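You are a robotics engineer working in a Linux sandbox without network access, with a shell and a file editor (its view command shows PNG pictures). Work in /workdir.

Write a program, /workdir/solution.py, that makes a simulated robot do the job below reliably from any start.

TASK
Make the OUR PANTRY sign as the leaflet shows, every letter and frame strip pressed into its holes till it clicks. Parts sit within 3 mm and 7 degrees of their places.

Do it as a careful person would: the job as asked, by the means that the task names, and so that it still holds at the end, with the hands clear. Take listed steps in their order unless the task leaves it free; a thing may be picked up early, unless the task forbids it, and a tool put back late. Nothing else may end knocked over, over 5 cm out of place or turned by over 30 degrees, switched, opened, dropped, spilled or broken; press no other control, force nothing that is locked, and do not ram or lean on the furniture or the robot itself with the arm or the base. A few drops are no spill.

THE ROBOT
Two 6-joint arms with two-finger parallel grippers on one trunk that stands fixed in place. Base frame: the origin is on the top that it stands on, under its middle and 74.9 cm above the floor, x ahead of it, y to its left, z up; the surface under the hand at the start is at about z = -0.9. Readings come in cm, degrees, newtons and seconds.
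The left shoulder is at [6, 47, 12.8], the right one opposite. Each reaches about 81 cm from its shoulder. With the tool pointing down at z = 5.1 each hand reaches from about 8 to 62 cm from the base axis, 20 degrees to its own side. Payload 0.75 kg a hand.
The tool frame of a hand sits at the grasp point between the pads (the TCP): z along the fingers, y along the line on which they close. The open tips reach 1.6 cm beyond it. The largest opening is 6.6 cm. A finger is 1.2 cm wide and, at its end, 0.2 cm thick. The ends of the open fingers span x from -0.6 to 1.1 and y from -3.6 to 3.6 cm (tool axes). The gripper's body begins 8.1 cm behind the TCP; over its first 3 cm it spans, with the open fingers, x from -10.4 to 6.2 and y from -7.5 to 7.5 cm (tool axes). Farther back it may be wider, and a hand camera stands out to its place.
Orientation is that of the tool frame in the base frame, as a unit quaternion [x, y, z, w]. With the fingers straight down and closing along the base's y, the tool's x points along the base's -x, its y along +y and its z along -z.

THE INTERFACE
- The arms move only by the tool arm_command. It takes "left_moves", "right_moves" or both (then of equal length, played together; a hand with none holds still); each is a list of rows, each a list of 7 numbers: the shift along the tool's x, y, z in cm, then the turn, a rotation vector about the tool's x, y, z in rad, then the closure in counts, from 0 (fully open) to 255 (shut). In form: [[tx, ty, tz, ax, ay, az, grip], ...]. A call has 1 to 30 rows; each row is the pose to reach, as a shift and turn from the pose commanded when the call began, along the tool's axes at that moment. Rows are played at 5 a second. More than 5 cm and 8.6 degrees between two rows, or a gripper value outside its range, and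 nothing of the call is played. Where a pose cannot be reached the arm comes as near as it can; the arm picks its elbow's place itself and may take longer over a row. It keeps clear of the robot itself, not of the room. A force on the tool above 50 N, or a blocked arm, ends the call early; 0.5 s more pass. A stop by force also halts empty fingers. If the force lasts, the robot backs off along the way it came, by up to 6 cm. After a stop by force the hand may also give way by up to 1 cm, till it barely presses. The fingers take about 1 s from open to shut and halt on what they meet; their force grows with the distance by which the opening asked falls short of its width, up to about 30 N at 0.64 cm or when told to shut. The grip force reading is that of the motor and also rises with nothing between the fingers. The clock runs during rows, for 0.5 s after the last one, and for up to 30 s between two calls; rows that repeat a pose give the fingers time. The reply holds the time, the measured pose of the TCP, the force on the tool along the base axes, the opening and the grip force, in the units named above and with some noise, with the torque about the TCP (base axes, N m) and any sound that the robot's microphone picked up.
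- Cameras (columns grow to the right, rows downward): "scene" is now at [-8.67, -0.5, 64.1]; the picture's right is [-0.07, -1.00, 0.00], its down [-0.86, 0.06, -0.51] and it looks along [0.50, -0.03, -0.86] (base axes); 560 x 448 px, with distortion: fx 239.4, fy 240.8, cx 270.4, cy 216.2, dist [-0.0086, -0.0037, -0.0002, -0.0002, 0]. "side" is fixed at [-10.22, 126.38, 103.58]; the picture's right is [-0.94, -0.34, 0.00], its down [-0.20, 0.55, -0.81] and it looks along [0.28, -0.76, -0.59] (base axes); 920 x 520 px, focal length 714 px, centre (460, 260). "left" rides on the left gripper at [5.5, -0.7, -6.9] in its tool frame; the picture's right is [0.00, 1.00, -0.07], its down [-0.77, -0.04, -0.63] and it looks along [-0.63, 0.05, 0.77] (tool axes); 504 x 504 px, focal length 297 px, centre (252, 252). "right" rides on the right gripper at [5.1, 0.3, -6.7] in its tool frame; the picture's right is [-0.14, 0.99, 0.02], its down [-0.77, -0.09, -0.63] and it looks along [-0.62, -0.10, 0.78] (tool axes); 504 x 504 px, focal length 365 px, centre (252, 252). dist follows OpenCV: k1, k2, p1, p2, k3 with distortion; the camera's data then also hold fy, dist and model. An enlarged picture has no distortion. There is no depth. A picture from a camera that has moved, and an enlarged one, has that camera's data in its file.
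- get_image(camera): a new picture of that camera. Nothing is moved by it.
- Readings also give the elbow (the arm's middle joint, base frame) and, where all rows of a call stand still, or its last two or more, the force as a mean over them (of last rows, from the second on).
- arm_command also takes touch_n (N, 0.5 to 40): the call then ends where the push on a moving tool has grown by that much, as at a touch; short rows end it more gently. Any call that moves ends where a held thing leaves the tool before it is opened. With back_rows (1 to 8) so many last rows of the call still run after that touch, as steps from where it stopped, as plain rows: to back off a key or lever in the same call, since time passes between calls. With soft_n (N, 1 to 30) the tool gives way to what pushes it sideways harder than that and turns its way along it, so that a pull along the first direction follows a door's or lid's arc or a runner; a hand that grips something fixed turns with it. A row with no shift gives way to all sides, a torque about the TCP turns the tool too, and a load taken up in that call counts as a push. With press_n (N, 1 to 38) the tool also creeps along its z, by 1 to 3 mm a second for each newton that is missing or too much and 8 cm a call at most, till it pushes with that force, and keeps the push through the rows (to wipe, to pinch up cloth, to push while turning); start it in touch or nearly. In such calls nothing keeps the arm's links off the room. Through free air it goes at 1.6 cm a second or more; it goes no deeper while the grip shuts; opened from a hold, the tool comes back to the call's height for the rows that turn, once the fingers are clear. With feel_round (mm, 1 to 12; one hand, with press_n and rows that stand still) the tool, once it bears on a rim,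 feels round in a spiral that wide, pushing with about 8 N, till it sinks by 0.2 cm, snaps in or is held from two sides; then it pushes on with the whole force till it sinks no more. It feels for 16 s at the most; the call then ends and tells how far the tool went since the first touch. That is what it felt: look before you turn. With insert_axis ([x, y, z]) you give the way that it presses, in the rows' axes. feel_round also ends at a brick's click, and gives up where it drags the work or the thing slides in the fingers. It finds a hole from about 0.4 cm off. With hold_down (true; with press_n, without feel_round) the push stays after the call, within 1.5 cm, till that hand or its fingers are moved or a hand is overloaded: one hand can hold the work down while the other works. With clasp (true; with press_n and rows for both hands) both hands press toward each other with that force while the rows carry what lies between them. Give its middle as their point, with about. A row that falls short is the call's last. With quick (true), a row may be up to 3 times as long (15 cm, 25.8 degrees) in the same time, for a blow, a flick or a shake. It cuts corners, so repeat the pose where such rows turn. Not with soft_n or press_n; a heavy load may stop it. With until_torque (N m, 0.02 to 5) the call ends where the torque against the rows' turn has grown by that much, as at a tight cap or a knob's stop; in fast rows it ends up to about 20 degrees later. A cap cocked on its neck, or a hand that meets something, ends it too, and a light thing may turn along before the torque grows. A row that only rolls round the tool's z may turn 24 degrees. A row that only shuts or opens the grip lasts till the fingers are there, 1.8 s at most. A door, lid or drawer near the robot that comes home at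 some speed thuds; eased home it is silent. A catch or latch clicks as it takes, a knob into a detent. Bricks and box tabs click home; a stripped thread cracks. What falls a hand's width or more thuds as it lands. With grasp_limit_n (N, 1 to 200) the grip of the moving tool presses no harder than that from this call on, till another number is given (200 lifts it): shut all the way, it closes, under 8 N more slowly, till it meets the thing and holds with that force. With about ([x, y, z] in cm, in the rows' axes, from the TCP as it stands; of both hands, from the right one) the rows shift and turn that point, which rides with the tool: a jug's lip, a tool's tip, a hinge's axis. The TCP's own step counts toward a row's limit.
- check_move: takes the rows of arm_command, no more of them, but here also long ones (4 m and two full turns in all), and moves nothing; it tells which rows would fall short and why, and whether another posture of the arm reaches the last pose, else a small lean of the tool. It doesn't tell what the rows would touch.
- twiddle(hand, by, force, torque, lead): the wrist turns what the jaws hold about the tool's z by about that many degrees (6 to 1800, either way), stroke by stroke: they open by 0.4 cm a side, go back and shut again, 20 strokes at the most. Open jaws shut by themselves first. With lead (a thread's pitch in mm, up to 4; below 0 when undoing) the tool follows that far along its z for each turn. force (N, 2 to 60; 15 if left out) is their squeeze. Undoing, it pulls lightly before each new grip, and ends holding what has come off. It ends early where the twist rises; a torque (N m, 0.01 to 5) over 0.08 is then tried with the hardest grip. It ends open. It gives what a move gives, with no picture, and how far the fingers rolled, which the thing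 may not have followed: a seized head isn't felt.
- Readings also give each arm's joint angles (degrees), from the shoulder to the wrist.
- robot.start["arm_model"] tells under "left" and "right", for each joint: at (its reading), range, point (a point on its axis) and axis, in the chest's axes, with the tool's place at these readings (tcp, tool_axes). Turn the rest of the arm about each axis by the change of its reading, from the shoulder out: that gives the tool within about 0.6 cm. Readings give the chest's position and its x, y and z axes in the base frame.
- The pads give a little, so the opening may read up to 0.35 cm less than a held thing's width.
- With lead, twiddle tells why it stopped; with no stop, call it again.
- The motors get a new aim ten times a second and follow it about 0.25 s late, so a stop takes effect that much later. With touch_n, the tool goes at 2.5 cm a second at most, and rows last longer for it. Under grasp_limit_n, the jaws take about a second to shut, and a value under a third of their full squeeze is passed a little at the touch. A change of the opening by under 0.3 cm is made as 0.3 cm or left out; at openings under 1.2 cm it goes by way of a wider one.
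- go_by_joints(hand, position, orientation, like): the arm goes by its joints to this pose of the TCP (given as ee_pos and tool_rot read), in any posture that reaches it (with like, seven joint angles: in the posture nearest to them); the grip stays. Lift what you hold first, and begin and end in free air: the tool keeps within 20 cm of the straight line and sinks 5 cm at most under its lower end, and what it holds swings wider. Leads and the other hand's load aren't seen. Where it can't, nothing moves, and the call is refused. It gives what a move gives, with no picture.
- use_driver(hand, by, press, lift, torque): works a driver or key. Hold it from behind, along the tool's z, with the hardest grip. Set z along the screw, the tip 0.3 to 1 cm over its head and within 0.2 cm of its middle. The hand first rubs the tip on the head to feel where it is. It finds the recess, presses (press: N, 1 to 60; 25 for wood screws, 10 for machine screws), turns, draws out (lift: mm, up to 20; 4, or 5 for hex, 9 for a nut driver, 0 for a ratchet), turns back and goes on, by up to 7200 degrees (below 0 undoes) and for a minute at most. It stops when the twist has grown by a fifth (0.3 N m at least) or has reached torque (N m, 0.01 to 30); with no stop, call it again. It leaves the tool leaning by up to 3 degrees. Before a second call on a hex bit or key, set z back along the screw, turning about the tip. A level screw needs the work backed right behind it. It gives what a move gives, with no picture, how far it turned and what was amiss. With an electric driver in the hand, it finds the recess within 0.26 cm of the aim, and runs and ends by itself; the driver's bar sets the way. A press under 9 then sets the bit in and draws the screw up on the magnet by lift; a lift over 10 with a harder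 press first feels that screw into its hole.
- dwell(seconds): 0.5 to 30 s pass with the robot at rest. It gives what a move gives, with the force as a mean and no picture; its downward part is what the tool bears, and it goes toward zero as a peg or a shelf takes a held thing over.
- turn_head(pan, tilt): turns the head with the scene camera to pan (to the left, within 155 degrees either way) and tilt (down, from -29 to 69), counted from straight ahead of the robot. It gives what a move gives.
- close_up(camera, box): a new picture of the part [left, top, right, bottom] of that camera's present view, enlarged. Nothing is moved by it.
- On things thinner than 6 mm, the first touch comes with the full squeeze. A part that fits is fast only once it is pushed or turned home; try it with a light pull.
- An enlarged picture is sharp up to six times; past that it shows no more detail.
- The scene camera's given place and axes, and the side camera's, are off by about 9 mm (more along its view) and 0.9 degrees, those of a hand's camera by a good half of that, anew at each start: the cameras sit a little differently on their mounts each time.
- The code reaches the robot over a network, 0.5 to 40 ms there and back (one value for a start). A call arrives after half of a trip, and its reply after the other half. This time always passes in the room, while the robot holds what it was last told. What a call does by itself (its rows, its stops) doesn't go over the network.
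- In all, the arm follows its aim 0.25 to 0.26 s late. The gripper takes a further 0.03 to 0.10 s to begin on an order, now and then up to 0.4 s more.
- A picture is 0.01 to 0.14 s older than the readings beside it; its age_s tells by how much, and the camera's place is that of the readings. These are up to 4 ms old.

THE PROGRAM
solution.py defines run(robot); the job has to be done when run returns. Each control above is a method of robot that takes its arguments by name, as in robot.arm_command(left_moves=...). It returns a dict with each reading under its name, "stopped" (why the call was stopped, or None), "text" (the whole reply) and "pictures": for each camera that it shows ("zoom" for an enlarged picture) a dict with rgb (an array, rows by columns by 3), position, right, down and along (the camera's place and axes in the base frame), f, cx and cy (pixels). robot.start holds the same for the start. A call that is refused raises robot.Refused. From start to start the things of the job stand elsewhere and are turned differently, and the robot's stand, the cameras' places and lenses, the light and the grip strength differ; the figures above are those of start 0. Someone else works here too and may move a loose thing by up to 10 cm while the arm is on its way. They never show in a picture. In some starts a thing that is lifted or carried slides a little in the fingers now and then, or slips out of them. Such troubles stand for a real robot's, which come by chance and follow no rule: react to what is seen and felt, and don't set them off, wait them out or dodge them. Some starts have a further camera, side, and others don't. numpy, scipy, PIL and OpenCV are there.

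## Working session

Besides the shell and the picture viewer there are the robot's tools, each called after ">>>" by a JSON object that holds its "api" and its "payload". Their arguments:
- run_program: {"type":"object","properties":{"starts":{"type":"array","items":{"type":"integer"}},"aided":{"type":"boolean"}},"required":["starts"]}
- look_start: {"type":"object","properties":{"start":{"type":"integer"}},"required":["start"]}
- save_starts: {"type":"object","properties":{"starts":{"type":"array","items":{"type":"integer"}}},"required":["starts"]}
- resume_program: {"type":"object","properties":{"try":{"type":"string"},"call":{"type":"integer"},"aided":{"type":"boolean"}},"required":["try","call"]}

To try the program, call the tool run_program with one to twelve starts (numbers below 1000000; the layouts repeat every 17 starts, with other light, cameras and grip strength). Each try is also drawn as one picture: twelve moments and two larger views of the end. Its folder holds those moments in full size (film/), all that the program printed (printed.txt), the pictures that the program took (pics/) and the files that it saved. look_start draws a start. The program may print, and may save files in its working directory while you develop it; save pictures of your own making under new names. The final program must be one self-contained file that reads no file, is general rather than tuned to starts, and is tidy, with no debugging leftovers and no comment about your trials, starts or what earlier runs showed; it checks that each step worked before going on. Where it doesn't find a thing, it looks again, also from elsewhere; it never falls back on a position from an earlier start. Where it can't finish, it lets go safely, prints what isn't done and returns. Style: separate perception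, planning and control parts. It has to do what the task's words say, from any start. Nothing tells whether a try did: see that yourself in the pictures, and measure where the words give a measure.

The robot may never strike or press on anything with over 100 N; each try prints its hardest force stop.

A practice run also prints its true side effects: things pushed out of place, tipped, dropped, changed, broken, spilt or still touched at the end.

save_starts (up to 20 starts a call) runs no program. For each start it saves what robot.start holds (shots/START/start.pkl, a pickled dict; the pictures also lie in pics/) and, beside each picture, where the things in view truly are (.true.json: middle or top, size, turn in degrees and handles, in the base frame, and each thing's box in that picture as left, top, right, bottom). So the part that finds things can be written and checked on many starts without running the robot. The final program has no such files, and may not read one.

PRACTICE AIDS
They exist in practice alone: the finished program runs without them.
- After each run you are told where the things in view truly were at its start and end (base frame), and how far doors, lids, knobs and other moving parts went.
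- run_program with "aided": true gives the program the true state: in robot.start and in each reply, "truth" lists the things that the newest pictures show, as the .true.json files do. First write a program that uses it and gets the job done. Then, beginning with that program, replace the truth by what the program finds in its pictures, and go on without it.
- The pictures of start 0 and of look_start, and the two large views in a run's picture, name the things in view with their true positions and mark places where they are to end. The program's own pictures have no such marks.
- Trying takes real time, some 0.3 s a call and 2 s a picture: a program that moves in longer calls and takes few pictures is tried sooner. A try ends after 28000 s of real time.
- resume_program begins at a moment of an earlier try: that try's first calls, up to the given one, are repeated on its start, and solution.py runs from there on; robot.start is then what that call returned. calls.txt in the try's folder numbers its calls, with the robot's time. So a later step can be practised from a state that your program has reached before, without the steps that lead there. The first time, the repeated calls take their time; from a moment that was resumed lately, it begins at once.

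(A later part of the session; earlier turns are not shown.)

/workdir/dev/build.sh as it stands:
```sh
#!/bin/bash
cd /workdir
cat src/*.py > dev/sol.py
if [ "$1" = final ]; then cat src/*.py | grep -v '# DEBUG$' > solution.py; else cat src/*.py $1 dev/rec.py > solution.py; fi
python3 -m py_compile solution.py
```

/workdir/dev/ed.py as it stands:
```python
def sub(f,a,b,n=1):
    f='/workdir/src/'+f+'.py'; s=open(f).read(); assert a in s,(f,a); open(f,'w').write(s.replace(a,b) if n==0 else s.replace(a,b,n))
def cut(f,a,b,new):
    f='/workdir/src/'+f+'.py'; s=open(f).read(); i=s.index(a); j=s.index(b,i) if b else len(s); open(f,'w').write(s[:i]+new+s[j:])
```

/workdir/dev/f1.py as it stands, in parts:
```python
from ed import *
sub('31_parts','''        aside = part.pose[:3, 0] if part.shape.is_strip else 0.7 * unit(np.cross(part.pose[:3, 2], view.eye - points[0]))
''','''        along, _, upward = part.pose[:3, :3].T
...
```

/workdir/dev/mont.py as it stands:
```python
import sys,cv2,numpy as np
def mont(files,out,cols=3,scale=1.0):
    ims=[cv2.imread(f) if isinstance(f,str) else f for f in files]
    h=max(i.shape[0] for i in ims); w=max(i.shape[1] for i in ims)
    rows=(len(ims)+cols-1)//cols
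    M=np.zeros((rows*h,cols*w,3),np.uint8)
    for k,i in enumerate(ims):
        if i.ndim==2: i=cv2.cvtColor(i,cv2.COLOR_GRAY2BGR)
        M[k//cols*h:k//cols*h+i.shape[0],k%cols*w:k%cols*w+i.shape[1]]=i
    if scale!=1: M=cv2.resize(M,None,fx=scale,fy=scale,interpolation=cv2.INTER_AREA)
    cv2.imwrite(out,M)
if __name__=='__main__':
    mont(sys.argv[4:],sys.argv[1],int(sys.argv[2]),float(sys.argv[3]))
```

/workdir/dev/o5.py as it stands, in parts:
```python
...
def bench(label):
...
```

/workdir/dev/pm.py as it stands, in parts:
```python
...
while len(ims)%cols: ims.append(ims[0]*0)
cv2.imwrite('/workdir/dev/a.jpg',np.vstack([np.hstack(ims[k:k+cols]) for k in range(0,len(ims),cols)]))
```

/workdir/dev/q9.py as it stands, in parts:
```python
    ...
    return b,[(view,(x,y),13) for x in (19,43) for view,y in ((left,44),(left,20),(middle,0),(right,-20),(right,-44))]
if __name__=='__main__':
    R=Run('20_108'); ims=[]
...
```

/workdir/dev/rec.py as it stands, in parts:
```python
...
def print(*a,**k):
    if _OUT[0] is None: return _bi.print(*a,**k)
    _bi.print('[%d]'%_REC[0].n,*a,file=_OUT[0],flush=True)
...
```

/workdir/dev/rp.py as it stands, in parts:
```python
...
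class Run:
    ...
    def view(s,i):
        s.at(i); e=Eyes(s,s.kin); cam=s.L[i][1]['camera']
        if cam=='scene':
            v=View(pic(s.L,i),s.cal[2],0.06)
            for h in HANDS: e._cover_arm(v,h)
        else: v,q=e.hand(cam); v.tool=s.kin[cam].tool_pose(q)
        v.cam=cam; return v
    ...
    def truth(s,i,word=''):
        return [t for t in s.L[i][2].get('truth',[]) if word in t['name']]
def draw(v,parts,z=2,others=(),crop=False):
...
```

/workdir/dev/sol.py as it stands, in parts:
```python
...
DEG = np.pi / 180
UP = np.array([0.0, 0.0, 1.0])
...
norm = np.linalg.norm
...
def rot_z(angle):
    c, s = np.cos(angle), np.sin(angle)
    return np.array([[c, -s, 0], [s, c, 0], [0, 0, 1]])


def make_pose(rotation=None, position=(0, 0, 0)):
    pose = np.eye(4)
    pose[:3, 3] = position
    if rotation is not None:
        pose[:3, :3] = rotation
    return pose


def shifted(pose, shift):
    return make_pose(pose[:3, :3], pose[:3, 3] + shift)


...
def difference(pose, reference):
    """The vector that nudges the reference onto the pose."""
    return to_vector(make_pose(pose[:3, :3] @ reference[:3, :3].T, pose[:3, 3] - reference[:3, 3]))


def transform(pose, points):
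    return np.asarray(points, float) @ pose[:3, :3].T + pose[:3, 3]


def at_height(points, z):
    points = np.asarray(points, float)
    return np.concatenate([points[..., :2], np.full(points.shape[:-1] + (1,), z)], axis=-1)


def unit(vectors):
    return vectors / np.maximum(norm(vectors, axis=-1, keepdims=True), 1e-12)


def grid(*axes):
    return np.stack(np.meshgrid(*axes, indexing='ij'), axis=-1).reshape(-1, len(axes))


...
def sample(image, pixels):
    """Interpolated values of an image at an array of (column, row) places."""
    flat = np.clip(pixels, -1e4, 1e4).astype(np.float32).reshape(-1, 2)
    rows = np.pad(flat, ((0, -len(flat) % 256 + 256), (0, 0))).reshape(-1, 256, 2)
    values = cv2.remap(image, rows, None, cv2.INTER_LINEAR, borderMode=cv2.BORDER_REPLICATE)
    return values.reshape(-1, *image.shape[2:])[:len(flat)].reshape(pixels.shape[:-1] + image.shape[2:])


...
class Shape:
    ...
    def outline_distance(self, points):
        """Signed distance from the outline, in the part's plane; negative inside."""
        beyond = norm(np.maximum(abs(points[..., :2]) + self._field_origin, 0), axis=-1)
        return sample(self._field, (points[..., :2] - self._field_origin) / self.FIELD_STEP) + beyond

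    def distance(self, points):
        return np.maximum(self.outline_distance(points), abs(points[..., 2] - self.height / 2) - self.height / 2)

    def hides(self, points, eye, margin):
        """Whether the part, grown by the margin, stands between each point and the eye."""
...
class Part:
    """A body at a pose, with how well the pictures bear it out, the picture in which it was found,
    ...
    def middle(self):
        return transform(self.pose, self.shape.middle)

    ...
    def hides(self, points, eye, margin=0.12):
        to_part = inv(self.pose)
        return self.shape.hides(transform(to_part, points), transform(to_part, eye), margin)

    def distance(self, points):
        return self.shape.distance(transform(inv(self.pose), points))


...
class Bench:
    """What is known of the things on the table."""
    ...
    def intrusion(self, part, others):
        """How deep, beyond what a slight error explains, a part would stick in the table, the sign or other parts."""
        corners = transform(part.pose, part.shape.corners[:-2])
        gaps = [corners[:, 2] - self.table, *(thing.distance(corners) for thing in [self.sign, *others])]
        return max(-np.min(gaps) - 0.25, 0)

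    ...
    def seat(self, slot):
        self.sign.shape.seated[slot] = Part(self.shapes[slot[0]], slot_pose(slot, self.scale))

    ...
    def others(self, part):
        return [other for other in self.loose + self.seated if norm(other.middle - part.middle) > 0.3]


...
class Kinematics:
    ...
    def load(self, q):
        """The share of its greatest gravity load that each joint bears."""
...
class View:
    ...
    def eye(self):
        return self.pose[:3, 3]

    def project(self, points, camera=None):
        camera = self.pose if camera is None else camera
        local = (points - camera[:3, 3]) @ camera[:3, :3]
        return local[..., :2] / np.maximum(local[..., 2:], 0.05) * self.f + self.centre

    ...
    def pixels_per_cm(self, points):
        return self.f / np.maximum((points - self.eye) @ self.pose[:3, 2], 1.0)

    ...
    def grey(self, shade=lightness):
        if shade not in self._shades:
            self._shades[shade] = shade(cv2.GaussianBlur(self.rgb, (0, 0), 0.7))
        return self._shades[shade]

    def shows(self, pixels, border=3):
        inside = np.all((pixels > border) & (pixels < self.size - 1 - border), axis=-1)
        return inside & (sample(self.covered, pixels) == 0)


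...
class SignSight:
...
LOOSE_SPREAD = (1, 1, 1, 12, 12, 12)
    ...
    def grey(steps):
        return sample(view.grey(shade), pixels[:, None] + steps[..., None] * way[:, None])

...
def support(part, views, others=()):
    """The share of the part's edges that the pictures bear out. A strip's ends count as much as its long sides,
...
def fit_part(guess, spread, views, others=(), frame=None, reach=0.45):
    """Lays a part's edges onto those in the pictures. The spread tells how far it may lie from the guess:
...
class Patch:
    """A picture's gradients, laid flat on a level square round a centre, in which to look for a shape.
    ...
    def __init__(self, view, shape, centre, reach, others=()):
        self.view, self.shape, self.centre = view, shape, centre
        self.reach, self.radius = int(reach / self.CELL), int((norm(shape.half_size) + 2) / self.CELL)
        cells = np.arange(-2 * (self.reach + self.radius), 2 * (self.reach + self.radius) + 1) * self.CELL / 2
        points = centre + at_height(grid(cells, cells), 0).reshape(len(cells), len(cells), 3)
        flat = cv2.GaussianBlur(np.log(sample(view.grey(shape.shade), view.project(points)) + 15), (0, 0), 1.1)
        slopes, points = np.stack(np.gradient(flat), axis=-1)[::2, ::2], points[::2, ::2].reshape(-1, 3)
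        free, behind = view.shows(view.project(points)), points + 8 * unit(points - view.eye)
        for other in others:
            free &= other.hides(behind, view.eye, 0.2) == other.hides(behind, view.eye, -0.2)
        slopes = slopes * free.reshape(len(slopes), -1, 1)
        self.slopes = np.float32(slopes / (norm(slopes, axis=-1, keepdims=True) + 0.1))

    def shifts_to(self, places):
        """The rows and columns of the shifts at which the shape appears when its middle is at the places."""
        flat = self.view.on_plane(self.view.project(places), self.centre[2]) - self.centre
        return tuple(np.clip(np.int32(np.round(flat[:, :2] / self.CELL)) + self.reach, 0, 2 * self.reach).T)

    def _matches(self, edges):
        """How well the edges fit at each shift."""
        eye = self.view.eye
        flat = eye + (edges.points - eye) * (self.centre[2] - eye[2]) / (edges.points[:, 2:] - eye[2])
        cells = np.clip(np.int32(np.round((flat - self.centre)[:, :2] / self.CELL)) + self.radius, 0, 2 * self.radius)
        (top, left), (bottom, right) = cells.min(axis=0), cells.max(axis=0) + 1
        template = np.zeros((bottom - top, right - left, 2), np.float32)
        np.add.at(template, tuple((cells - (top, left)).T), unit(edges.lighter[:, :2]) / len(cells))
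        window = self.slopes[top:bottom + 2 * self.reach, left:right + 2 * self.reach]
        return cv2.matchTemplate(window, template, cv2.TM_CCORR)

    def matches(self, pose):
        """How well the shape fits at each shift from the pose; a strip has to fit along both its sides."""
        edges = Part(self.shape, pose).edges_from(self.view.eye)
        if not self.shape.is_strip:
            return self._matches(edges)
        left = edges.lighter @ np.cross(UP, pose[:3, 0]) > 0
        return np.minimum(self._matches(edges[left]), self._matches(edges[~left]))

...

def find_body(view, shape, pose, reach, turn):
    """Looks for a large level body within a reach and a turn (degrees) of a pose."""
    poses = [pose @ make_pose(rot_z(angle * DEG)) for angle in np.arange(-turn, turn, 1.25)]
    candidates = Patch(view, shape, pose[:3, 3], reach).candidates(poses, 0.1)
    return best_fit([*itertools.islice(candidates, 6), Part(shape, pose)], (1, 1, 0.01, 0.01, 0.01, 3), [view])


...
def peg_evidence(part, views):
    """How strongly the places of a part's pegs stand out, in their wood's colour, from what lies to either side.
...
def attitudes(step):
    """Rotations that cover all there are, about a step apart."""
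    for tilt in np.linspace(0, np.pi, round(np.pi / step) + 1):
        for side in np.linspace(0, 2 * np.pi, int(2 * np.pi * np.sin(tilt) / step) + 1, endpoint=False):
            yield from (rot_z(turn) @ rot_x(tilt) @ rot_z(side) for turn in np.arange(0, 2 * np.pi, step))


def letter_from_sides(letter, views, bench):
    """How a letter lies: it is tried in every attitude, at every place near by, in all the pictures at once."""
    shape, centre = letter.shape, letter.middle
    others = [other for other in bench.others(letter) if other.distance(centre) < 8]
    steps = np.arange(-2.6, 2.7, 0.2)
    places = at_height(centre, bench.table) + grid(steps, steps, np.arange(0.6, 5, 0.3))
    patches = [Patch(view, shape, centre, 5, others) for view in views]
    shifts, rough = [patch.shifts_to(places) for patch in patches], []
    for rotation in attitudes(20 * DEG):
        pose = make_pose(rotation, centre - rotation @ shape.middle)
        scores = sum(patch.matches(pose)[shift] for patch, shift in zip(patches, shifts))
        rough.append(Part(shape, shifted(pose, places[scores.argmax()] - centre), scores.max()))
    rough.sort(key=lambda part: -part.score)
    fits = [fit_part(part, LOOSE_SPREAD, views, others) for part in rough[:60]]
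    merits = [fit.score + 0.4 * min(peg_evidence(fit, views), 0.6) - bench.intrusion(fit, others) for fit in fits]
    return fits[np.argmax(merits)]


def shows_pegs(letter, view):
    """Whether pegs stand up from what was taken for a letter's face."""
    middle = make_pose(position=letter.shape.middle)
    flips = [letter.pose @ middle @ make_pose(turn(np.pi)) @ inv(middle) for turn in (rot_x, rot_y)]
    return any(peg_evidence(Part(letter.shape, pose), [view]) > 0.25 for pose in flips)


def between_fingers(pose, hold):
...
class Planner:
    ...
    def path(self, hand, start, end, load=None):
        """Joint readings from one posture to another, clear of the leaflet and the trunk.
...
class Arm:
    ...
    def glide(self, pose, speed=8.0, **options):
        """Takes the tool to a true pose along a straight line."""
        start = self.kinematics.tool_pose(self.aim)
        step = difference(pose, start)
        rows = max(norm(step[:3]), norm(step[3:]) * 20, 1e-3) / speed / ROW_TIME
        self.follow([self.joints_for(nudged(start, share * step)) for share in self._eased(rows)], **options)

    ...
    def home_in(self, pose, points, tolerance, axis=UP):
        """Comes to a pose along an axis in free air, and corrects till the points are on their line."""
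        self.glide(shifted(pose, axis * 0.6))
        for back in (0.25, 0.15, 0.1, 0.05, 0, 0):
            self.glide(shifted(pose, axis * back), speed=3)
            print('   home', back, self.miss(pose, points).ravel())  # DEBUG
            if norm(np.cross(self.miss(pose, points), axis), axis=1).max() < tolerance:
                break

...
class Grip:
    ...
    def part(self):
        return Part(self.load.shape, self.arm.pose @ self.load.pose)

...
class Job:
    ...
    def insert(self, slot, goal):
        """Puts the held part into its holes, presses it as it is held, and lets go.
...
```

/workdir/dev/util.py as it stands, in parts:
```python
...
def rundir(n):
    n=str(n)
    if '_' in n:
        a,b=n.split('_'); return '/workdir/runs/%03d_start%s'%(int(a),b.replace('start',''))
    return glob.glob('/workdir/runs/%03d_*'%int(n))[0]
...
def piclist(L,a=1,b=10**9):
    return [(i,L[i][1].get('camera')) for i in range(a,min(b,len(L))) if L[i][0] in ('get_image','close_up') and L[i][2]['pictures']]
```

```bash
cd /workdir && cat > dev/hl.py <<'EOF'
"""harness: letter inspections recorded by e13"""
from rp import *
import time
np.set_printoptions(precision=2,suppress=True,linewidth=200)
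_R={}
def case(name,end):
    R=_R.setdefault(name,None) or Run(name); _R[name]=R
    n,kind,pose,sign,seated,loose,m,ok,found=[c for c in pickle.load(open(rundir(name)+'/ins.pkl','rb')) if c[6]==end][0]
    b=Bench(sign,R.cal[1]); b.table=R.bench.table; b.holder_top=R.bench.holder_top; b.leaflet=R.bench.leaflet
    for s in seated: b.seat(s)
    b.loose=[Part(b.shapes[k],p) for k,p in loose]
    js=[j for j,c in piclist(R.L,n+1,m+1)]; V=[R.view(j) for j in js]
    for v in V: v.slack=.08
    g=Part(b.shapes[kind],pose)
    T=[t for j in js for t in R.truth(j,kind.lower()+'-shaped')]
    t=min(T,key=lambda t:norm(g.middle[:2]-t['centre'][:2])-2*(t['tilt']>3)) if T else None
    return b,g,V,t
def cases():
    for f in sorted(glob.glob('/workdir/runs/*/ins.pkl')):
        name=f.split('/')[-2].replace('start','').lstrip('0'); seen=[]
        for c in pickle.load(open(f,'rb')):
            if not any(k==c[1] and norm(p-c[2][:3,3])<.8 for k,p in seen): yield name,c[6]
            seen.append((c[1],c[2][:3,3]))
if __name__=='__main__':
    S=list(cases())[int(sys.argv[1])::2] if sys.argv[1] in '01' else [(a.split(':')[0],int(a.split(':')[1])) for a in sys.argv[1:]]
    ims=[]
    for name,end in S:
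        b,g,V,t=case(name,end); there=t is not None and norm(g.middle[:2]-t['centre'][:2])<4.5
        if not there and sys.argv[1] in '01' and name=='25_20': continue
        t0=time.time(); s=letter_from_sides(g,V,b); tilt=np.arccos(s.pose[2,2])/DEG
        good=there and norm(s.middle[:2]-t['centre'][:2])<1.2 and abs(tilt-t['tilt'])<8
        print('%s:%d'%(name,end),g.shape.kind,'%.2f'%s.score,s.middle,'tilt %d'%tilt,'|',(t['centre'],t['tilt']) if there else 'absent','ok' if good else 'MISS' if there else '','%ds'%(time.time()-t0),flush=True)
        if sys.argv[1] not in '01':
            row=[]
            for v in (V*4)[:4]:
                im=draw(v,[s],2,b.others(s)); c=v.project(g.middle)*2; h=6*v.pixels_per_cm(g.middle)*2
                row.append(cv2.warpAffine(im,np.array([[200/h,0,200-c[0]*200/h],[0,200/h,200-c[1]*200/h]]),(400,400)))
            ims.append(np.hstack(row))
    if ims: cv2.imwrite('/workdir/dev/a.jpg',np.vstack(ims))
EOF
python3 dev/hl.py 25_17:105 25_19:502 25_20:309 25_21:108
```

```text
25_17:105 R 0.38 [30.75 24.21  1.07] tilt 26 | ([30.5, 24.1, 2.1], 38) MISS 11s
25_19:502 R 0.34 [37.93 22.99  2.27] tilt 137 | ([38.6, 22.4, 2.6], 22) MISS 11s
25_20:309 N 0.34 [40.4  25.73  1.58] tilt 138 | ([39.8, 25.3, 2.0], 20) MISS 11s
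25_21:108 R 0.26 [31.93 24.29  3.56] tilt 96 | ([31.3, 22.8, 2.9], 22) MISS 11s
```

View /workdir/dev/a.jpg

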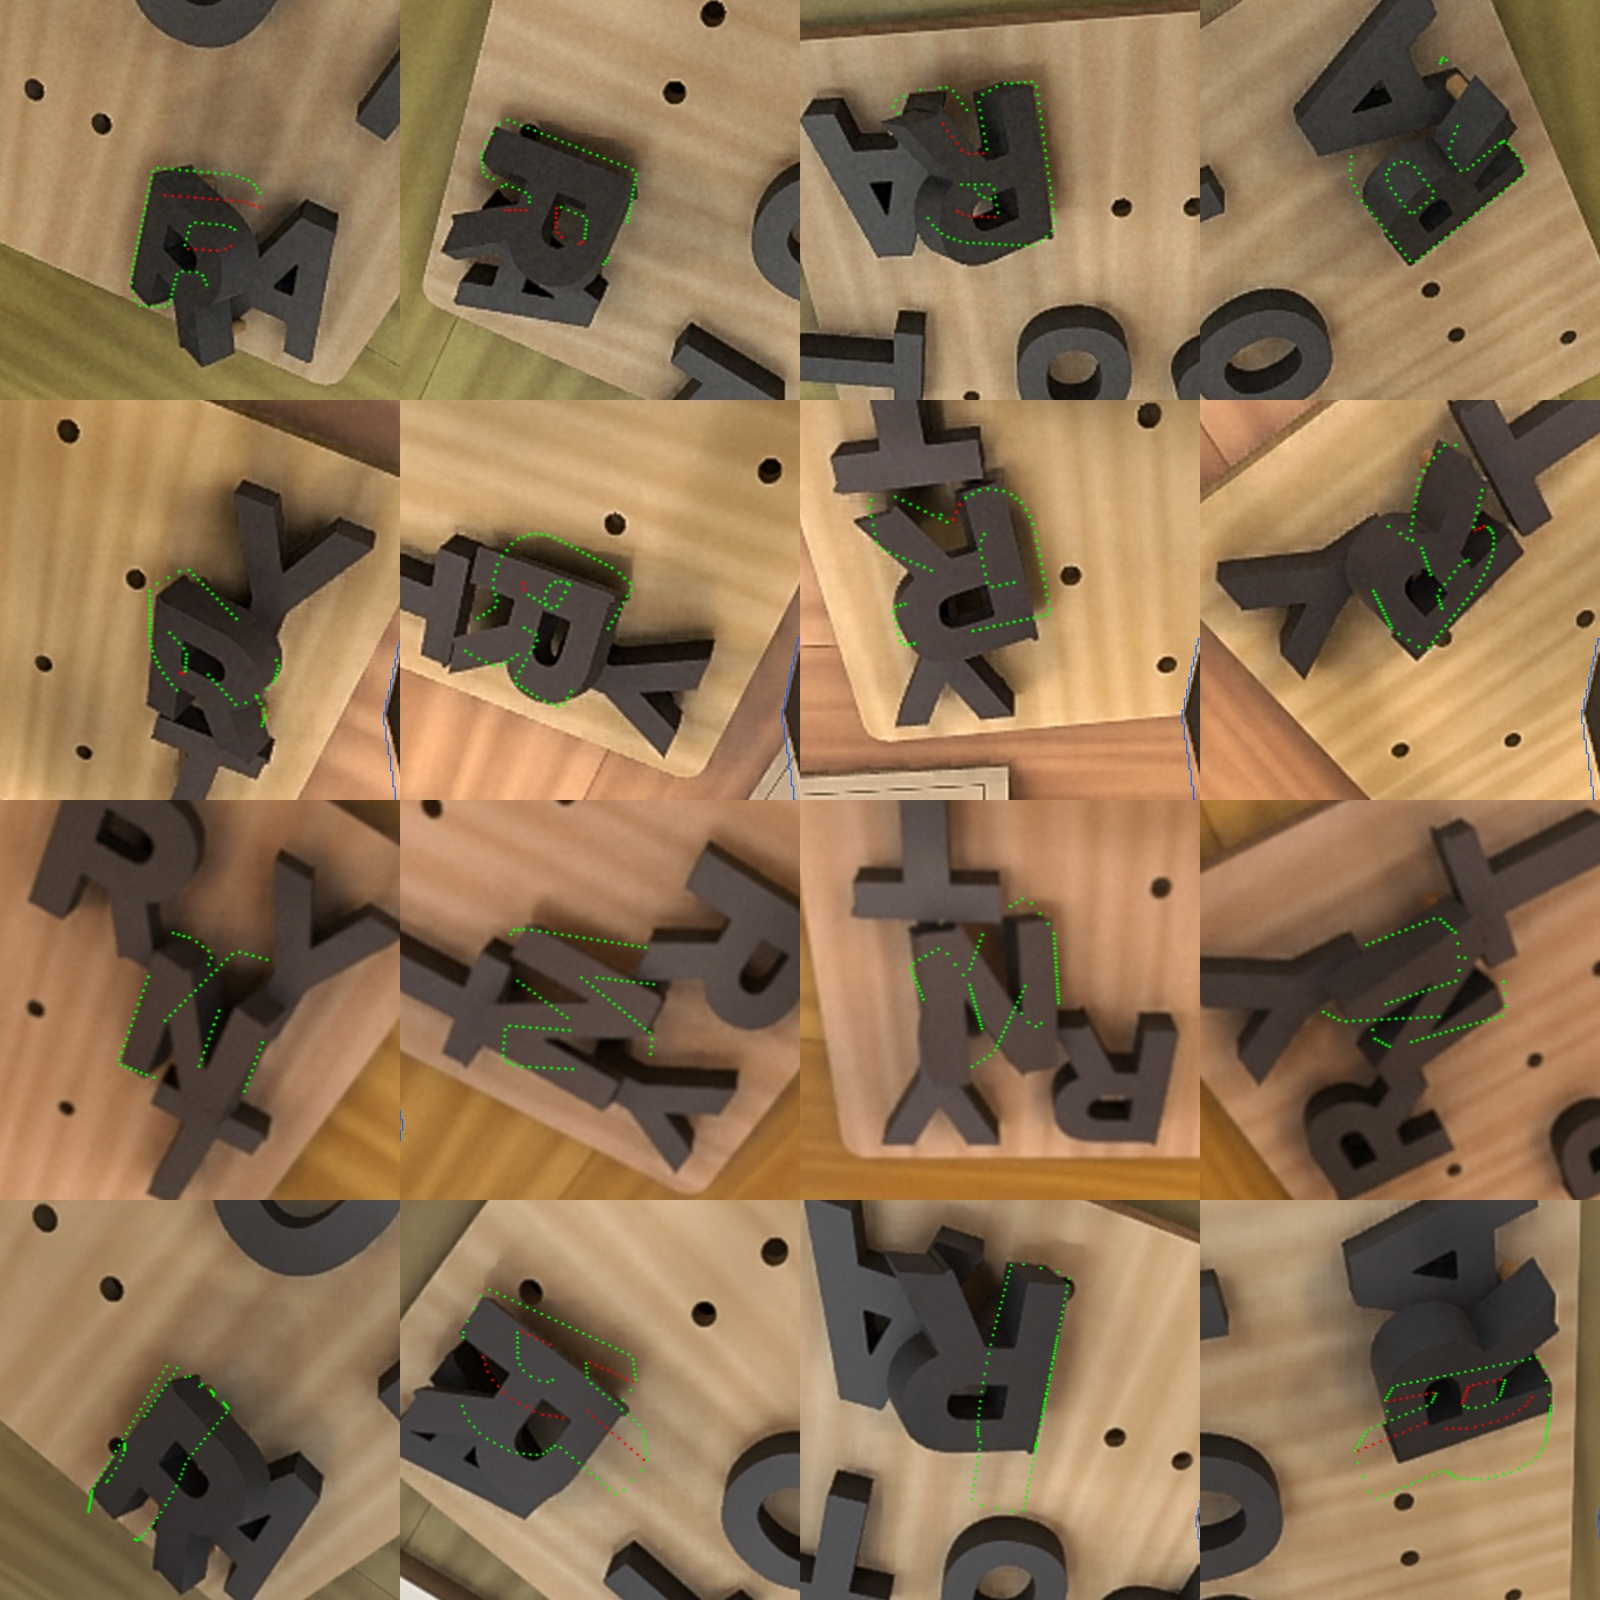

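```bash
cd /workdir && cat > dev/b4.py <<'EOF'
from hl import *
import os
def true_pose(name,end,b,g,V,t):
    f='/workdir/dev/tp/%s_%d.npy'%(name,end); os.makedirs('/workdir/dev/tp',exist_ok=True)
    others=[o for o in b.others(g) if o.distance(g.middle)<8]
    if os.path.exists(f): p=Part(g.shape,np.load(f)); p.score=support(p,V,others); return p
    R=hl._R[name]; sg=R.truth(0,'sign board')[0]; dz=R.cal[0][2,3]-sg['foot_top_z'][1]
    fits=[]
    for side in range(0,360,30) if 5<t['tilt']<175 else [0]:
        for yaw in range(0,360,15):
            rot=Rotation.from_rotvec(rot_z(side*DEG)[:,0]*t['tilt']*DEG).as_matrix()@rot_z(yaw*DEG)
            if t['tilt']<60 and abs((yaw-t['yaw']+180)%360-180)>25: continue
            p=Part(g.shape,make_pose(rot,np.array(t['centre'])+UP*dz-rot@(UP*.3)))
            fits.append(fit_part(p,LOOSE_SPREAD,V,others,reach=.7))
    fits.sort(key=lambda p:-p.score); best=max([fit_part(p,LOOSE_SPREAD,V,others) for p in fits[:5]],key=lambda p:p.score)
    np.save(f,best.pose); return best
import hl
if __name__=='__main__':
  for a in sys.argv[1:]:
    name,end=a.split(':'); end=int(end); b,g,V,t=case(name,end); T=true_pose(name,end,b,g,V,t)
    print(a,'true',T.score,T.middle,np.arccos(T.pose[2,2])/DEG,t)
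    shape,centre=g.shape,g.middle; others=[o for o in b.others(g) if o.distance(centre)<8]
    print('   intr',b.intrusion(T,others),[(o.shape.kind,o.middle.round(1).tolist()) for o in others])
    steps=np.arange(-2.6,2.7,.2); places=at_height(centre,b.table)+grid(steps,steps,np.arange(.6,5,.3))
    patches=[Patch(v,shape,centre,5,others) for v in V]; shifts=[p.shifts_to(places) for p in patches]; rough=[]
    for rot in [T.pose[:3,:3],*attitudes(20*DEG)]:
        pose=make_pose(rot,centre-rot@shape.middle); sc=sum(p.matches(pose)[s] for p,s in zip(patches,shifts))
        rough.append(Part(shape,shifted(pose,places[sc.argmax()]-centre),sc.max()))
    print('   exact',rough[0].score,rough[0].middle-T.middle); rough=sorted(rough[1:],key=lambda p:-p.score); print('   top',rough[0].score,rough[60].score,len(rough))
    for k,p in enumerate(rough):
        ang=min(norm(difference(p.pose@s,T.pose)[3:]) for s in shape.symmetries)/DEG
        if ang<19:
            f=fit_part(p,LOOSE_SPREAD,V,others); f2=fit_part(f,LOOSE_SPREAD,V,others); f3=fit_part(p,LOOSE_SPREAD,V,others,reach=.7)
            print('   ',k,'%.2f'%p.score,'ang %d'%ang,p.middle-T.middle,'%.2f %.2f %.2f'%(f.score,f2.score,f3.score))
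EOF
(python3 dev/b4.py 25_17:105 25_19:502 > /tmp/a.txt &  python3 dev/b4.py 25_20:309 25_21:108 > /tmp/b.txt; wait; cat /tmp/a.txt /tmp/b.txt)
```

```text
25_17:105 true 0.7606837606837606 [30.61 24.18  2.48] 38.57734026185659 {'name': 'r-shaped letter', 'centre': [30.5, 24.1, 2.1], 'size': [3.9, 4.5, 2.1], 'yaw': -84.0, 'tilt': 38, 'foot_top_z': [-0.2, 4.4]}
   intr 0 [('T', [38.1, 20.2, 1.1]), ('O', [38.1, 27.7, 1.1]), ('A', [31.2, 21.6, 1.1])]
   exact 0.8862662 [ 0.06  0.   -0.08]
   top 1.2863243 0.9404778 1944
    87 0.91 ang 12 [-0.14  0.    0.22] 0.75 0.76 0.76
    109 0.89 ang 11 [ 0.06  0.4  -0.38] 0.72 0.76 0.76
    290 0.79 ang 13 [ 0.06  0.6  -0.68] 0.27 0.34 0.50
25_19:502 true 0.6336633663366337 [38.19 22.68  3.01] 22.505872066004443 {'name': 'r-shaped letter', 'centre': [38.6, 22.4, 2.6], 'size': [3.9, 4.5, 2.1], 'yaw': -76.0, 'tilt': 22, 'foot_top_z': [0.5, 4.6]}
   intr 0 [('T', [33.6, 21.2, 1.9]), ('Y', [41.1, 22.5, 1.9])]
   exact 0.71958315 [-0.03 -0.13 -0.1 ]
   top 1.1158338 0.8300701 1944
    194 0.75 ang 18 [-0.23  0.87 -0.7 ] 0.19 0.22 0.16
    473 0.68 ang 17 [-0.03  0.27 -1.6 ] 0.23 0.23 0.30
    505 0.67 ang 6 [-0.23  0.47 -1.3 ] 0.24 0.25 0.25
    1085 0.59 ang 14 [-0.23  0.27 -1.  ] 0.26 0.23 0.25
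25_20:309 true 0.6938271604938272 [40.32 25.59  2.27] 20.39635902979927 {'name': 'n-shaped letter', 'centre': [39.8, 25.3, 2.0], 'size': [3.7, 4.5, 2.1], 'yaw': 89.0, 'tilt': 20, 'foot_top_z': [0.1, 4.0]}
   intr 0 [('T', [35.9, 24.3, 1.5]), ('Y', [43.4, 24.0, 1.5]), ('R', [43.6, 29.3, 1.5])]
   exact 0.58108413 [-0.08  0.59 -0.97]
   top 0.8844801 0.69038284 1944
    334 0.57 ang 7 [-0.28  0.19 -1.27] 0.31 0.69 0.31
    370 0.57 ang 3 [-0.08  0.59 -0.97] 0.13 0.31 0.35
    383 0.56 ang 17 [-0.28  0.19 -1.27] 0.29 0.38 0.35
    420 0.55 ang 17 [-0.28  0.59 -0.67] 0.18 0.19 0.35
    763 0.50 ang 12 [-0.08  0.59 -0.97] 0.18 0.37 0.37
    875 0.49 ang 15 [0.32 1.19 1.13] 0.14 0.21 0.14
25_21:108 true 0.6943231441048034 [31.22 22.89  3.24] 22.030757772435877 {'name': 'r-shaped letter', 'centre': [31.3, 22.8, 2.9], 'size': [4.3, 5.0, 2.3], 'yaw': -97.0, 'tilt': 22, 'foot_top_z': [0.9, 4.8]}
   intr 0 [('T', [38.7, 18.6, 1.8]), ('O', [40.2, 24.3, 1.7]), ('A', [30.7, 20.5, 1.8])]
   exact 0.675115 [ 0.31  1.16 -0.68]
   top 1.0770264 0.8688863 1944
    611 0.64 ang 6 [-0.09  0.16 -0.68] 0.69 0.69 0.69
    792 0.61 ang 15 [-0.29  0.36 -0.98] 0.70 0.69 0.69
    1009 0.58 ang 16 [-0.09  0.56 -1.58] 0.27 0.69 0.70
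```

```bash
cd /workdir && cat > dev/b5.py <<'EOF'
from b4 import *
class Patch2(Patch):
    def __init__(self, view, shape, centre, reach, others=()):
        super().__init__(view, shape, centre, reach, others)
        cells=np.arange(-(self.reach+self.radius),self.reach+self.radius+1)*self.CELL
        points=centre+at_height(grid(cells,cells),0); behind=points+8*unit(points-view.eye)
        shade=np.log(sample(view.grey(shape.shade),view.project(points))+15); shown=view.shows(view.project(points))
        inner=np.zeros(len(points),bool); free=shown.copy()
        for o in others:
            free&=~o.hides(behind,view.eye,0.1); inner|=o.shape.is_letter&o.hides(behind,view.eye,-.25)&shown
        w=np.zeros(len(points))
        if inner.sum()>30: w=np.clip((np.percentile(shade[inner],85)+.15-shade)/.1,-1,1)*free
        self.w=np.float32(w.reshape(len(cells),-1))
        g=grid(*[np.arange(-2.6,2.7,.13)]*2,np.linspace(0,shape.height,6)); self.body=g[shape.outline_distance(g)<-.03]
    def region(self,pose):
        p=transform(pose,self.body); eye=self.view.eye
        flat=eye+(p-eye)*(self.centre[2]-eye[2])/(p[:,2:]-eye[2])
        cells=np.clip(np.int32(np.round((flat-self.centre)[:,:2]/self.CELL))+self.radius,0,2*self.radius)
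        t=np.zeros((2*self.radius+1,)*2,np.float32); t[tuple(cells.T)]=self.CELL**2
        return cv2.matchTemplate(self.w,t,cv2.TM_CCORR)
if __name__=='__main__':
  ims=[]
  for a in sys.argv[1:]:
    name,end=a.split(':'); end=int(end); b,g,V,t=case(name,end); T=true_pose(name,end,b,g,V,t)
    shape,centre=g.shape,g.middle; others=[o for o in b.others(g) if o.distance(centre)<8]
    steps=np.arange(-2.6,2.7,.2); places=at_height(centre,b.table)+grid(steps,steps,np.arange(.6,5,.3))
    patches=[Patch2(v,shape,centre,5,others) for v in V]; shifts=[p.shifts_to(places) for p in patches]
    ims.append(np.hstack([cv2.resize(np.uint8(p.w*127+128),(300,300),interpolation=0) for p in patches[:4]]))
    lams=(0.02,.05,.15,1); rough={l:[] for l in lams}
    for rot in [T.pose[:3,:3],*attitudes(20*DEG)]:
        pose=make_pose(rot,centre-rot@shape.middle); e=sum(p.matches(pose)[s] for p,s in zip(patches,shifts)); r=sum(p.region(pose)[s] for p,s in zip(patches,shifts))
        for l in lams:
            sc=e+l*r; rough[l].append(Part(shape,shifted(pose,places[sc.argmax()]-centre),sc.max()))
    for l in lams:
        print(a,l,'   exact %.2f'%rough[l][0].score,rough[l][0].middle-T.middle,end=' '); R=sorted(rough[l][1:],key=lambda p:-p.score); print('top %.2f %.2f'%(R[0].score,R[60].score),end=' ')
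        for k,p in enumerate(R[:300]):
            ang=min(norm(difference(p.pose@s,T.pose)[3:]) for s in shape.symmetries)/DEG
            if ang<19: print('%d:%.1f:%.2f'%(k,norm(p.middle-T.middle),fit_part(p,LOOSE_SPREAD,V,others).score),end=' ')
        print()
  cv2.imwrite('/tmp/%s.png'%sys.argv[1][:5],np.vstack(ims))
EOF
(python3 dev/b5.py 25_17:105 25_19:502 > /tmp/a.txt &  python3 dev/b5.py 25_20:309 25_21:108 > /tmp/b.txt; wait; cat /tmp/a.txt /tmp/b.txt); python3 -c "
import cv2,numpy as np
cv2.imwrite('/workdir/dev/a.jpg',np.vstack([cv2.imread('/tmp/25_17.png'),cv2.imread('/tmp/25_20.png')]))"
```

```text
25_17:105 0.02    exact 1.91 [ 0.06  0.   -0.08] top 2.08 1.71 10:0.4:0.76 15:0.3:0.75 73:0.6:0.74 
25_17:105 0.05    exact 3.45 [ 0.06  0.   -0.08] top 3.38 2.97 0:0.4:0.76 5:0.7:0.76 27:0.4:0.76 
25_17:105 0.15    exact 8.56 [ 0.06  0.   -0.08] top 8.44 7.39 0:0.4:0.76 1:0.4:0.76 13:0.4:0.76 
25_17:105 1    exact 52.06 [ 0.06  0.   -0.08] top 51.45 45.41 0:0.4:0.76 1:0.4:0.76 10:0.4:0.76 
25_19:502 0.02    exact 1.73 [-0.03 -0.13 -0.1 ] top 1.93 1.65 38:0.7:0.29 92:1.0:0.25 112:1.0:0.30 255:1.1:0.26 
25_19:502 0.05    exact 3.25 [-0.03 -0.13 -0.1 ] top 3.40 3.00 14:0.4:0.30 19:1.0:0.30 23:1.0:0.32 160:1.1:0.26 
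25_19:502 0.15    exact 8.37 [-0.03  0.07 -0.4 ] top 8.41 7.69 6:1.0:0.30 7:0.5:0.52 12:1.0:0.32 74:0.4:0.61 
25_19:502 1    exact 52.43 [-0.03  0.07 -0.4 ] top 51.81 47.98 3:0.5:0.64 6:1.0:0.26 10:0.7:0.59 42:0.4:0.61 
25_20:309 0.02    exact 1.58 [ 0.12  0.19 -0.67] top 1.81 1.54 17:0.7:0.39 47:0.4:0.69 51:0.2:0.69 99:0.1:0.69 
25_20:309 0.05    exact 3.21 [-0.08 -0.01 -0.07] top 3.42 3.04 9:0.7:0.39 10:0.1:0.69 22:0.8:0.69 27:0.1:0.69 130:0.4:0.69 149:0.3:0.69 
25_20:309 0.15    exact 8.70 [ 0.12 -0.01 -0.07] top 8.90 8.10 3:0.1:0.69 6:0.2:0.69 15:0.7:0.69 21:0.8:0.69 64:0.7:0.69 86:0.7:0.69 
25_20:309 1    exact 55.53 [ 0.12 -0.01 -0.07] top 55.73 51.40 0:0.1:0.69 3:0.1:0.69 10:0.7:0.69 20:0.8:0.69 44:0.7:0.69 60:0.7:0.69 
25_21:108 0.02    exact 1.67 [ 0.31  0.16 -0.38] top 1.96 1.69 39:0.7:0.69 157:1.0:0.69 230:1.0:0.69 
25_21:108 0.05    exact 3.34 [ 0.31  0.16 -0.38] top 3.59 3.15 7:0.7:0.69 49:0.7:0.70 57:1.0:0.69 
25_21:108 0.15    exact 8.90 [ 0.31  0.16 -0.38] top 9.04 8.21 2:0.4:0.69 25:1.0:0.69 32:0.7:0.70 
25_21:108 1    exact 56.19 [ 0.31  0.16 -0.38] top 55.94 51.66 0:0.4:0.69 17:0.7:0.69 24:0.4:0.70 
```

View /workdir/dev/a.jpg

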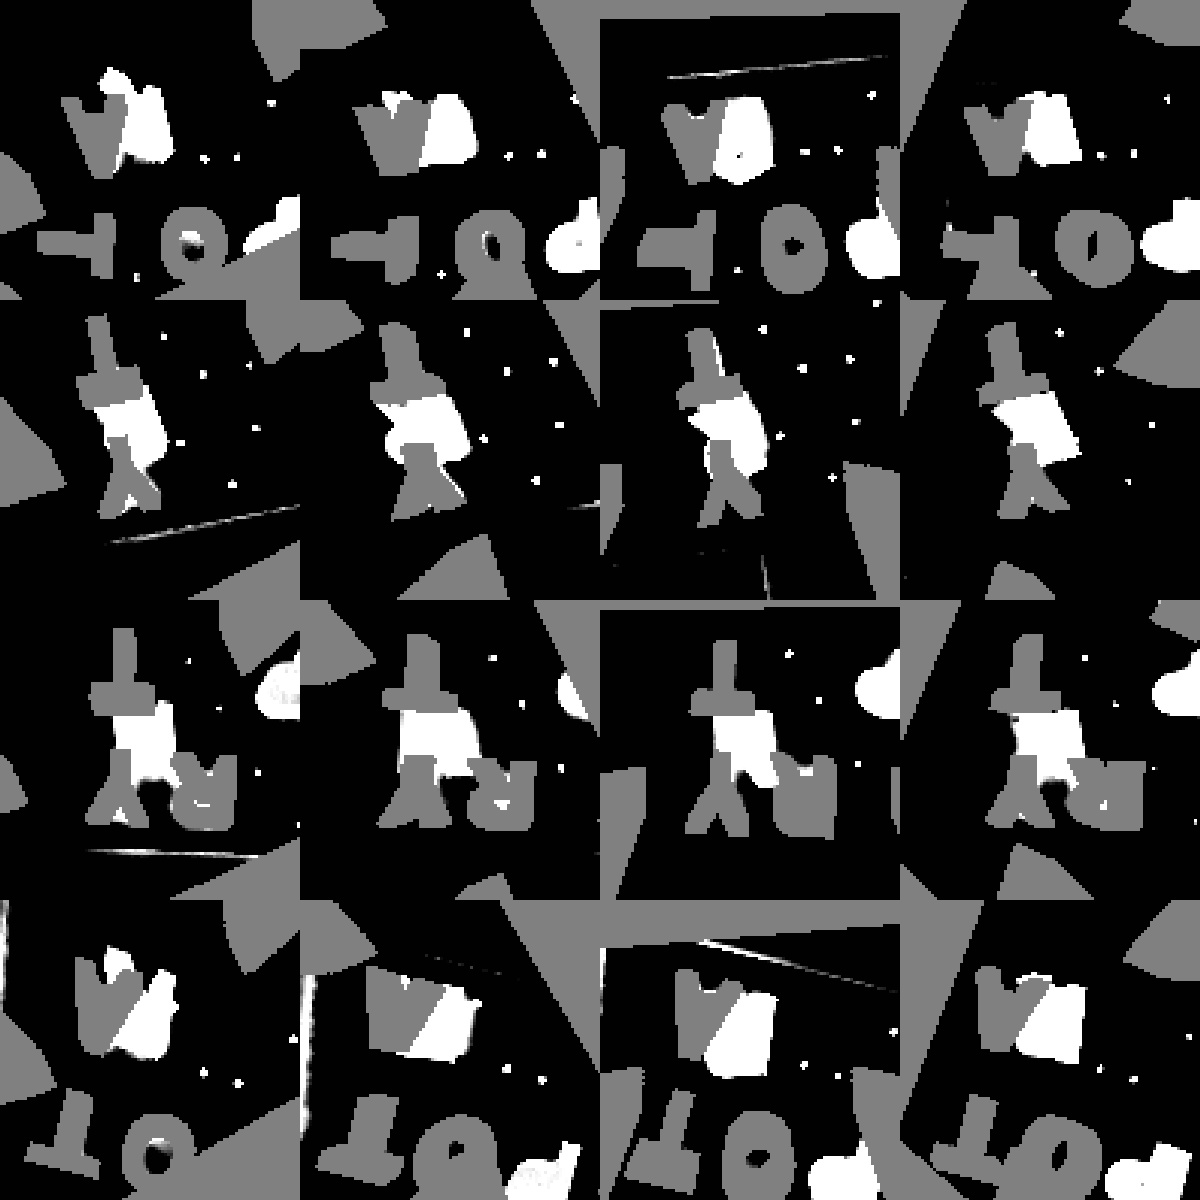

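```bash
cd /workdir && cat > /tmp/p3.py <<'EOF'
import sys; sys.path.insert(0,'/workdir/dev')
from ed import *
cut('31_parts','''        slopes, points = np.stack(np.gradient(flat)''','    def shifts_to','''        slopes, points = np.stack(np.gradient(flat), axis=-1)[::2, ::2], points[::2, ::2]
        self.shades, self.shown = flat[::2, ::2], view.shows(view.project(points))
        self._behind = (points + 8 * unit(points - view.eye)).reshape(-1, 3)
        free = [self.shown, *(self._taken_by(other, 0.2) == self._taken_by(other, -0.2) for other in others)]
        slopes = slopes * np.all(free, axis=0)[..., None]
        self.slopes = np.float32(slopes / (norm(slopes, axis=-1, keepdims=True) + 0.1))

    def _taken_by(self, part, margin):
        return part.hides(self._behind, self.view.eye, margin).reshape(self.shown.shape)

    def _template_cells(self, points):
        eye = self.view.eye
        flat = eye + (points - eye) * (self.centre[2] - eye[2]) / (points[:, 2:] - eye[2])
        return np.clip(np.int32(np.round((flat - self.centre)[:, :2] / self.CELL)) + self.radius, 0, 2 * self.radius)

''')
cut('31_parts','''        eye = self.view.eye
        flat = eye + (edges.points - eye)''','        (top, left), (bottom, right)','''        cells = self._template_cells(edges.points)
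''')
sub('31_parts','''def find_body(''','''class Blot(Patch):
    """A patch that also tells where the picture is as dark as the letters near by, though no known part is there."""

    def __init__(self, view, shape, centre, reach, others):
        super().__init__(view, shape, centre, reach, others)
        letters = [shade for other in others if other.shape.is_letter
                   for shade in self.shades[self.shown & self._taken_by(other, -0.25)]]
        darkness = (np.percentile(letters, 85) + 0.15 - self.shades) / 0.1 if len(letters) > 30 else 0
        free = np.all([self.shown, *(~self._taken_by(other, 0.1) for other in others)], axis=0)
        self.darkness = np.float32(np.clip(darkness, -1, 1) * free)
        body = grid(*[np.arange(-2.7, 2.8, 0.13)] * 2, np.linspace(0, shape.height, 9))
        self._body = body[shape.outline_distance(body) < -0.03]

    def covers(self, pose):
        """The dark area, less the light one, that the shape covers at each shift from the pose."""
        template = np.zeros((2 * self.radius + 1,) * 2, np.float32)
        template[tuple(self._template_cells(transform(pose, self._body)).T)] = self.CELL ** 2
        return cv2.matchTemplate(self.darkness, template, cv2.TM_CCORR)


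def find_body(''')
cut('31_parts','def letter_from_sides(','def shows_pegs','''def letter_from_sides(letter, views, bench):
    """How a letter lies: it is tried in every attitude, at every place near by, in all the pictures at once.
    Among other letters few of its edges show, so it is also sought by the dark area that it covers."""
    def merit(fit):
        return fit.score + 0.4 * min(peg_evidence(fit, views), 0.6) - bench.intrusion(fit, others)

    shape, centre = letter.shape, letter.middle
    others = [other for other in bench.others(letter) if other.distance(centre) < 8]
    steps = np.arange(-3, 3.1, 0.2)
    places = at_height(centre, bench.table) + grid(steps, steps, np.arange(0.6, 5.5, 0.3))
    blots = [Blot(view, shape, centre, 5, others) for view in views]
    shifts, by_edges, by_area = [blot.shifts_to(places) for blot in blots], [], []
    for rotation in attitudes(20 * DEG):
        pose = make_pose(rotation, centre - rotation @ shape.middle)
        edges = sum(blot.matches(pose)[shift] for blot, shift in zip(blots, shifts))
        area = sum(blot.covers(pose)[shift] for blot, shift in zip(blots, shifts))
        for rough, scores in ((by_edges, edges), (by_area, edges + 0.3 * area)):
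            rough.append(Part(shape, shifted(pose, places[scores.argmax()] - centre), scores.max()))
    fits = [part for rough in (by_edges, by_area) for part in sorted(rough, key=lambda part: -part.score)[:60]]
    for kept in (10, 1):
        fits = sorted((fit_part(fit, LOOSE_SPREAD, views, others) for fit in fits), key=merit, reverse=True)[:kept]
    return fits[0]


''')
sub('50_control','self.glide(shifted(pose, axis * 0.6))','self.glide(shifted(pose, axis * 0.6), speed=5)')
EOF
python3 /tmp/p3.py && dev/build.sh && export OMP_NUM_THREADS=1 && (python3 dev/hl.py 0 > /tmp/a.txt 2>&1 & python3 dev/hl.py 1 > /tmp/b.txt 2>&1; wait; cat /tmp/a.txt /tmp/b.txt | sort | sed -e 's/  */ /g')
```

```text
25_17:105 R 0.76 [30.61 24.18 2.48] tilt 38 | ([30.5, 24.1, 2.1], 38) ok 16s
25_17:175 O 0.42 [30.56 24.92 2.09] tilt 115 | absent 19s
25_17:184 O 0.69 [27.08 17.05 0.97] tilt 89 | ([26.7, 16.8, 1.1], 90) ok 19s
25_17:220 O 0.88 [15.84 -5.97 0.43] tilt 21 | ([15.3, -5.6, 0.1], 21) ok 19s
25_17:297 N 0.77 [42.22 24.13 1.9 ] tilt 17 | ([42.2, 24.0, 1.6], 18) ok 16s
25_17:369 R 0.70 [30.79 25.42 2.4 ] tilt 90 | ([30.9, 25.2, 2.4], 90) ok 16s
25_17:401 R 0.83 [24.97 -3.64 1.81] tilt 16 | ([24.4, -3.5, 1.4], 16) ok 16s
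25_19:137 R 0.76 [ 38.66 -10.17 2.88] tilt 42 | ([38.7, -10.1, 2.6], 42) ok 16s
25_19:193 O 0.90 [36.02 14.19 0.53] tilt 179 | absent 20s
25_19:225 O 0.83 [14.9 -6.11 1.89] tilt 89 | ([15.3, -5.8, 2.1], 90) ok 18s
25_19:259 O 0.86 [15.4 7.06 1.26] tilt 21 | ([15.7, 6.9, 0.9], 21) ok 19s
25_19:346 N 0.84 [33.52 1.17 3. ] tilt 32 | ([33.5, 1.1, 2.8], 33) ok 17s
25_19:399 P 0.76 [31.3 24.21 3.19] tilt 89 | ([31.7, 23.7, 3.1], 90) ok 17s
25_19:434 P 0.86 [34.5 5.02 2.55] tilt 16 | ([34.7, 4.9, 2.2], 16) ok 16s
25_19:474 R 0.89 [40.04 27.77 1.97] tilt 0 | ([40.4, 27.6, 1.5], 0) ok 18s
25_19:502 R 0.63 [38.19 22.68 3.01] tilt 22 | ([38.6, 22.4, 2.6], 22) ok 17s
25_19:82 U 0.83 [29.23 19.63 3.21] tilt 31 | ([29.4, 19.5, 2.9], 32) ok 17s
25_20:103 R 0.81 [29.42 30.28 1.41] tilt 179 | ([28.9, 30.2, 1.9], 180) ok 17s
25_20:139 R 0.82 [19.73 -0.6 2.8 ] tilt 90 | ([18.7, -0.4, 2.9], 90) ok 16s
25_20:172 R 0.80 [22.91 -4.87 2.1 ] tilt 19 | ([22.2, -4.8, 1.8], 20) ok 16s
25_20:228 O 0.71 [38.26 30.48 2.04] tilt 20 | ([37.8, 30.2, 1.9], 21) ok 21s
25_20:309 N 0.69 [40.32 25.59 2.28] tilt 20 | ([39.8, 25.3, 2.0], 20) ok 17s
25_21:108 R 0.69 [31.22 22.89 3.24] tilt 22 | ([31.3, 22.8, 2.9], 22) ok 21s
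25_21:200 O 0.33 [31.41 24.33 2.87] tilt 121 | absent 20s
25_21:209 O 0.78 [39.12 21.54 2.56] tilt 22 | ([39.3, 21.5, 2.3], 22) ok 21s
25_21:267 A 0.62 [30.76 20.46 1.82] tilt 0 | ([30.8, 20.5, 1.4], 0) ok 20s
25_21:370 N 0.62 [38.95 14.08 1.73] tilt 32 | ([39.1, 14.4, 1.4], 32) ok 21s
25_21:432 R 0.69 [29.59 22.76 3.18] tilt 90 | ([29.5, 22.4, 3.3], 90) ok 21s
25_21:466 R 0.80 [13.22 9.75 1.19] tilt 16 | ([13.3, 9.7, 0.8], 16) ok 20s
25_21:532 T 0.87 [28.41 -2.52 3.43] tilt 89 | ([28.3, -2.5, 3.5], 90) ok 20s
25_21:597 Y 0.97 [30.46 -7.57 3.2 ] tilt 0 | ([30.7, -7.5, 2.8], 0) ok 20s
25_24:119 U 0.86 [14.96 5.81 1.18] tilt 14 | ([15.3, 5.8, 0.9], 15) ok 19s
25_24:179 R 0.79 [29.8 -0.13 1.3 ] tilt 16 | ([30.2, -0.3, 1.0], 16) ok 20s
25_24:235 O 0.84 [30.45 11.92 2.69] tilt 25 | ([30.8, 12.0, 2.5], 25) ok 20s
25_24:348 P 0.86 [14.67 6.27 1.24] tilt 16 | ([15.1, 6.2, 1.0], 16) ok 18s
25_24:62 U 0.93 [25.99 24.68 1.88] tilt 0 | ([26.5, 24.6, 1.6], 0) ok 20s
25_24:90 U 0.79 [27.51 21.7 3.1 ] tilt 34 | ([27.9, 21.4, 2.8], 35) ok 20s
25_26:130 U 0.89 [16.77 -1.29 1.73] tilt 14 | ([16.6, -1.3, 1.5], 15) ok 15s
25_26:185 R 0.75 [25.13 25.79 2.46] tilt 40 | ([24.8, 25.5, 2.2], 40) ok 16s
25_26:241 O 0.80 [35.19 23.37 1.99] tilt 28 | ([34.8, 23.2, 1.8], 29) ok 20s
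25_26:331 N 0.79 [37.02 21.2 2.42] tilt 0 | ([36.8, 21.2, 2.2], 0) ok 17s
25_26:414 R 0.83 [38.66 27.74 1.14] tilt 179 | ([38.4, 27.7, 1.6], 180) ok 16s
25_26:453 R 0.86 [15.53 -2.69 2.54] tilt 89 | ([15.4, -2.4, 2.6], 90) ok 15s
25_26:487 R 0.84 [38.93 -6.82 1.84] tilt 16 | ([38.5, -6.8, 1.5], 16) ok 16s
25_26:80 U 0.36 [41.59 30.64 3.3 ] tilt 58 | absent 16s
25_26:95 U 0.76 [28.47 31.24 2.33] tilt 90 | ([28.1, 30.9, 2.5], 90) ok 16s
```

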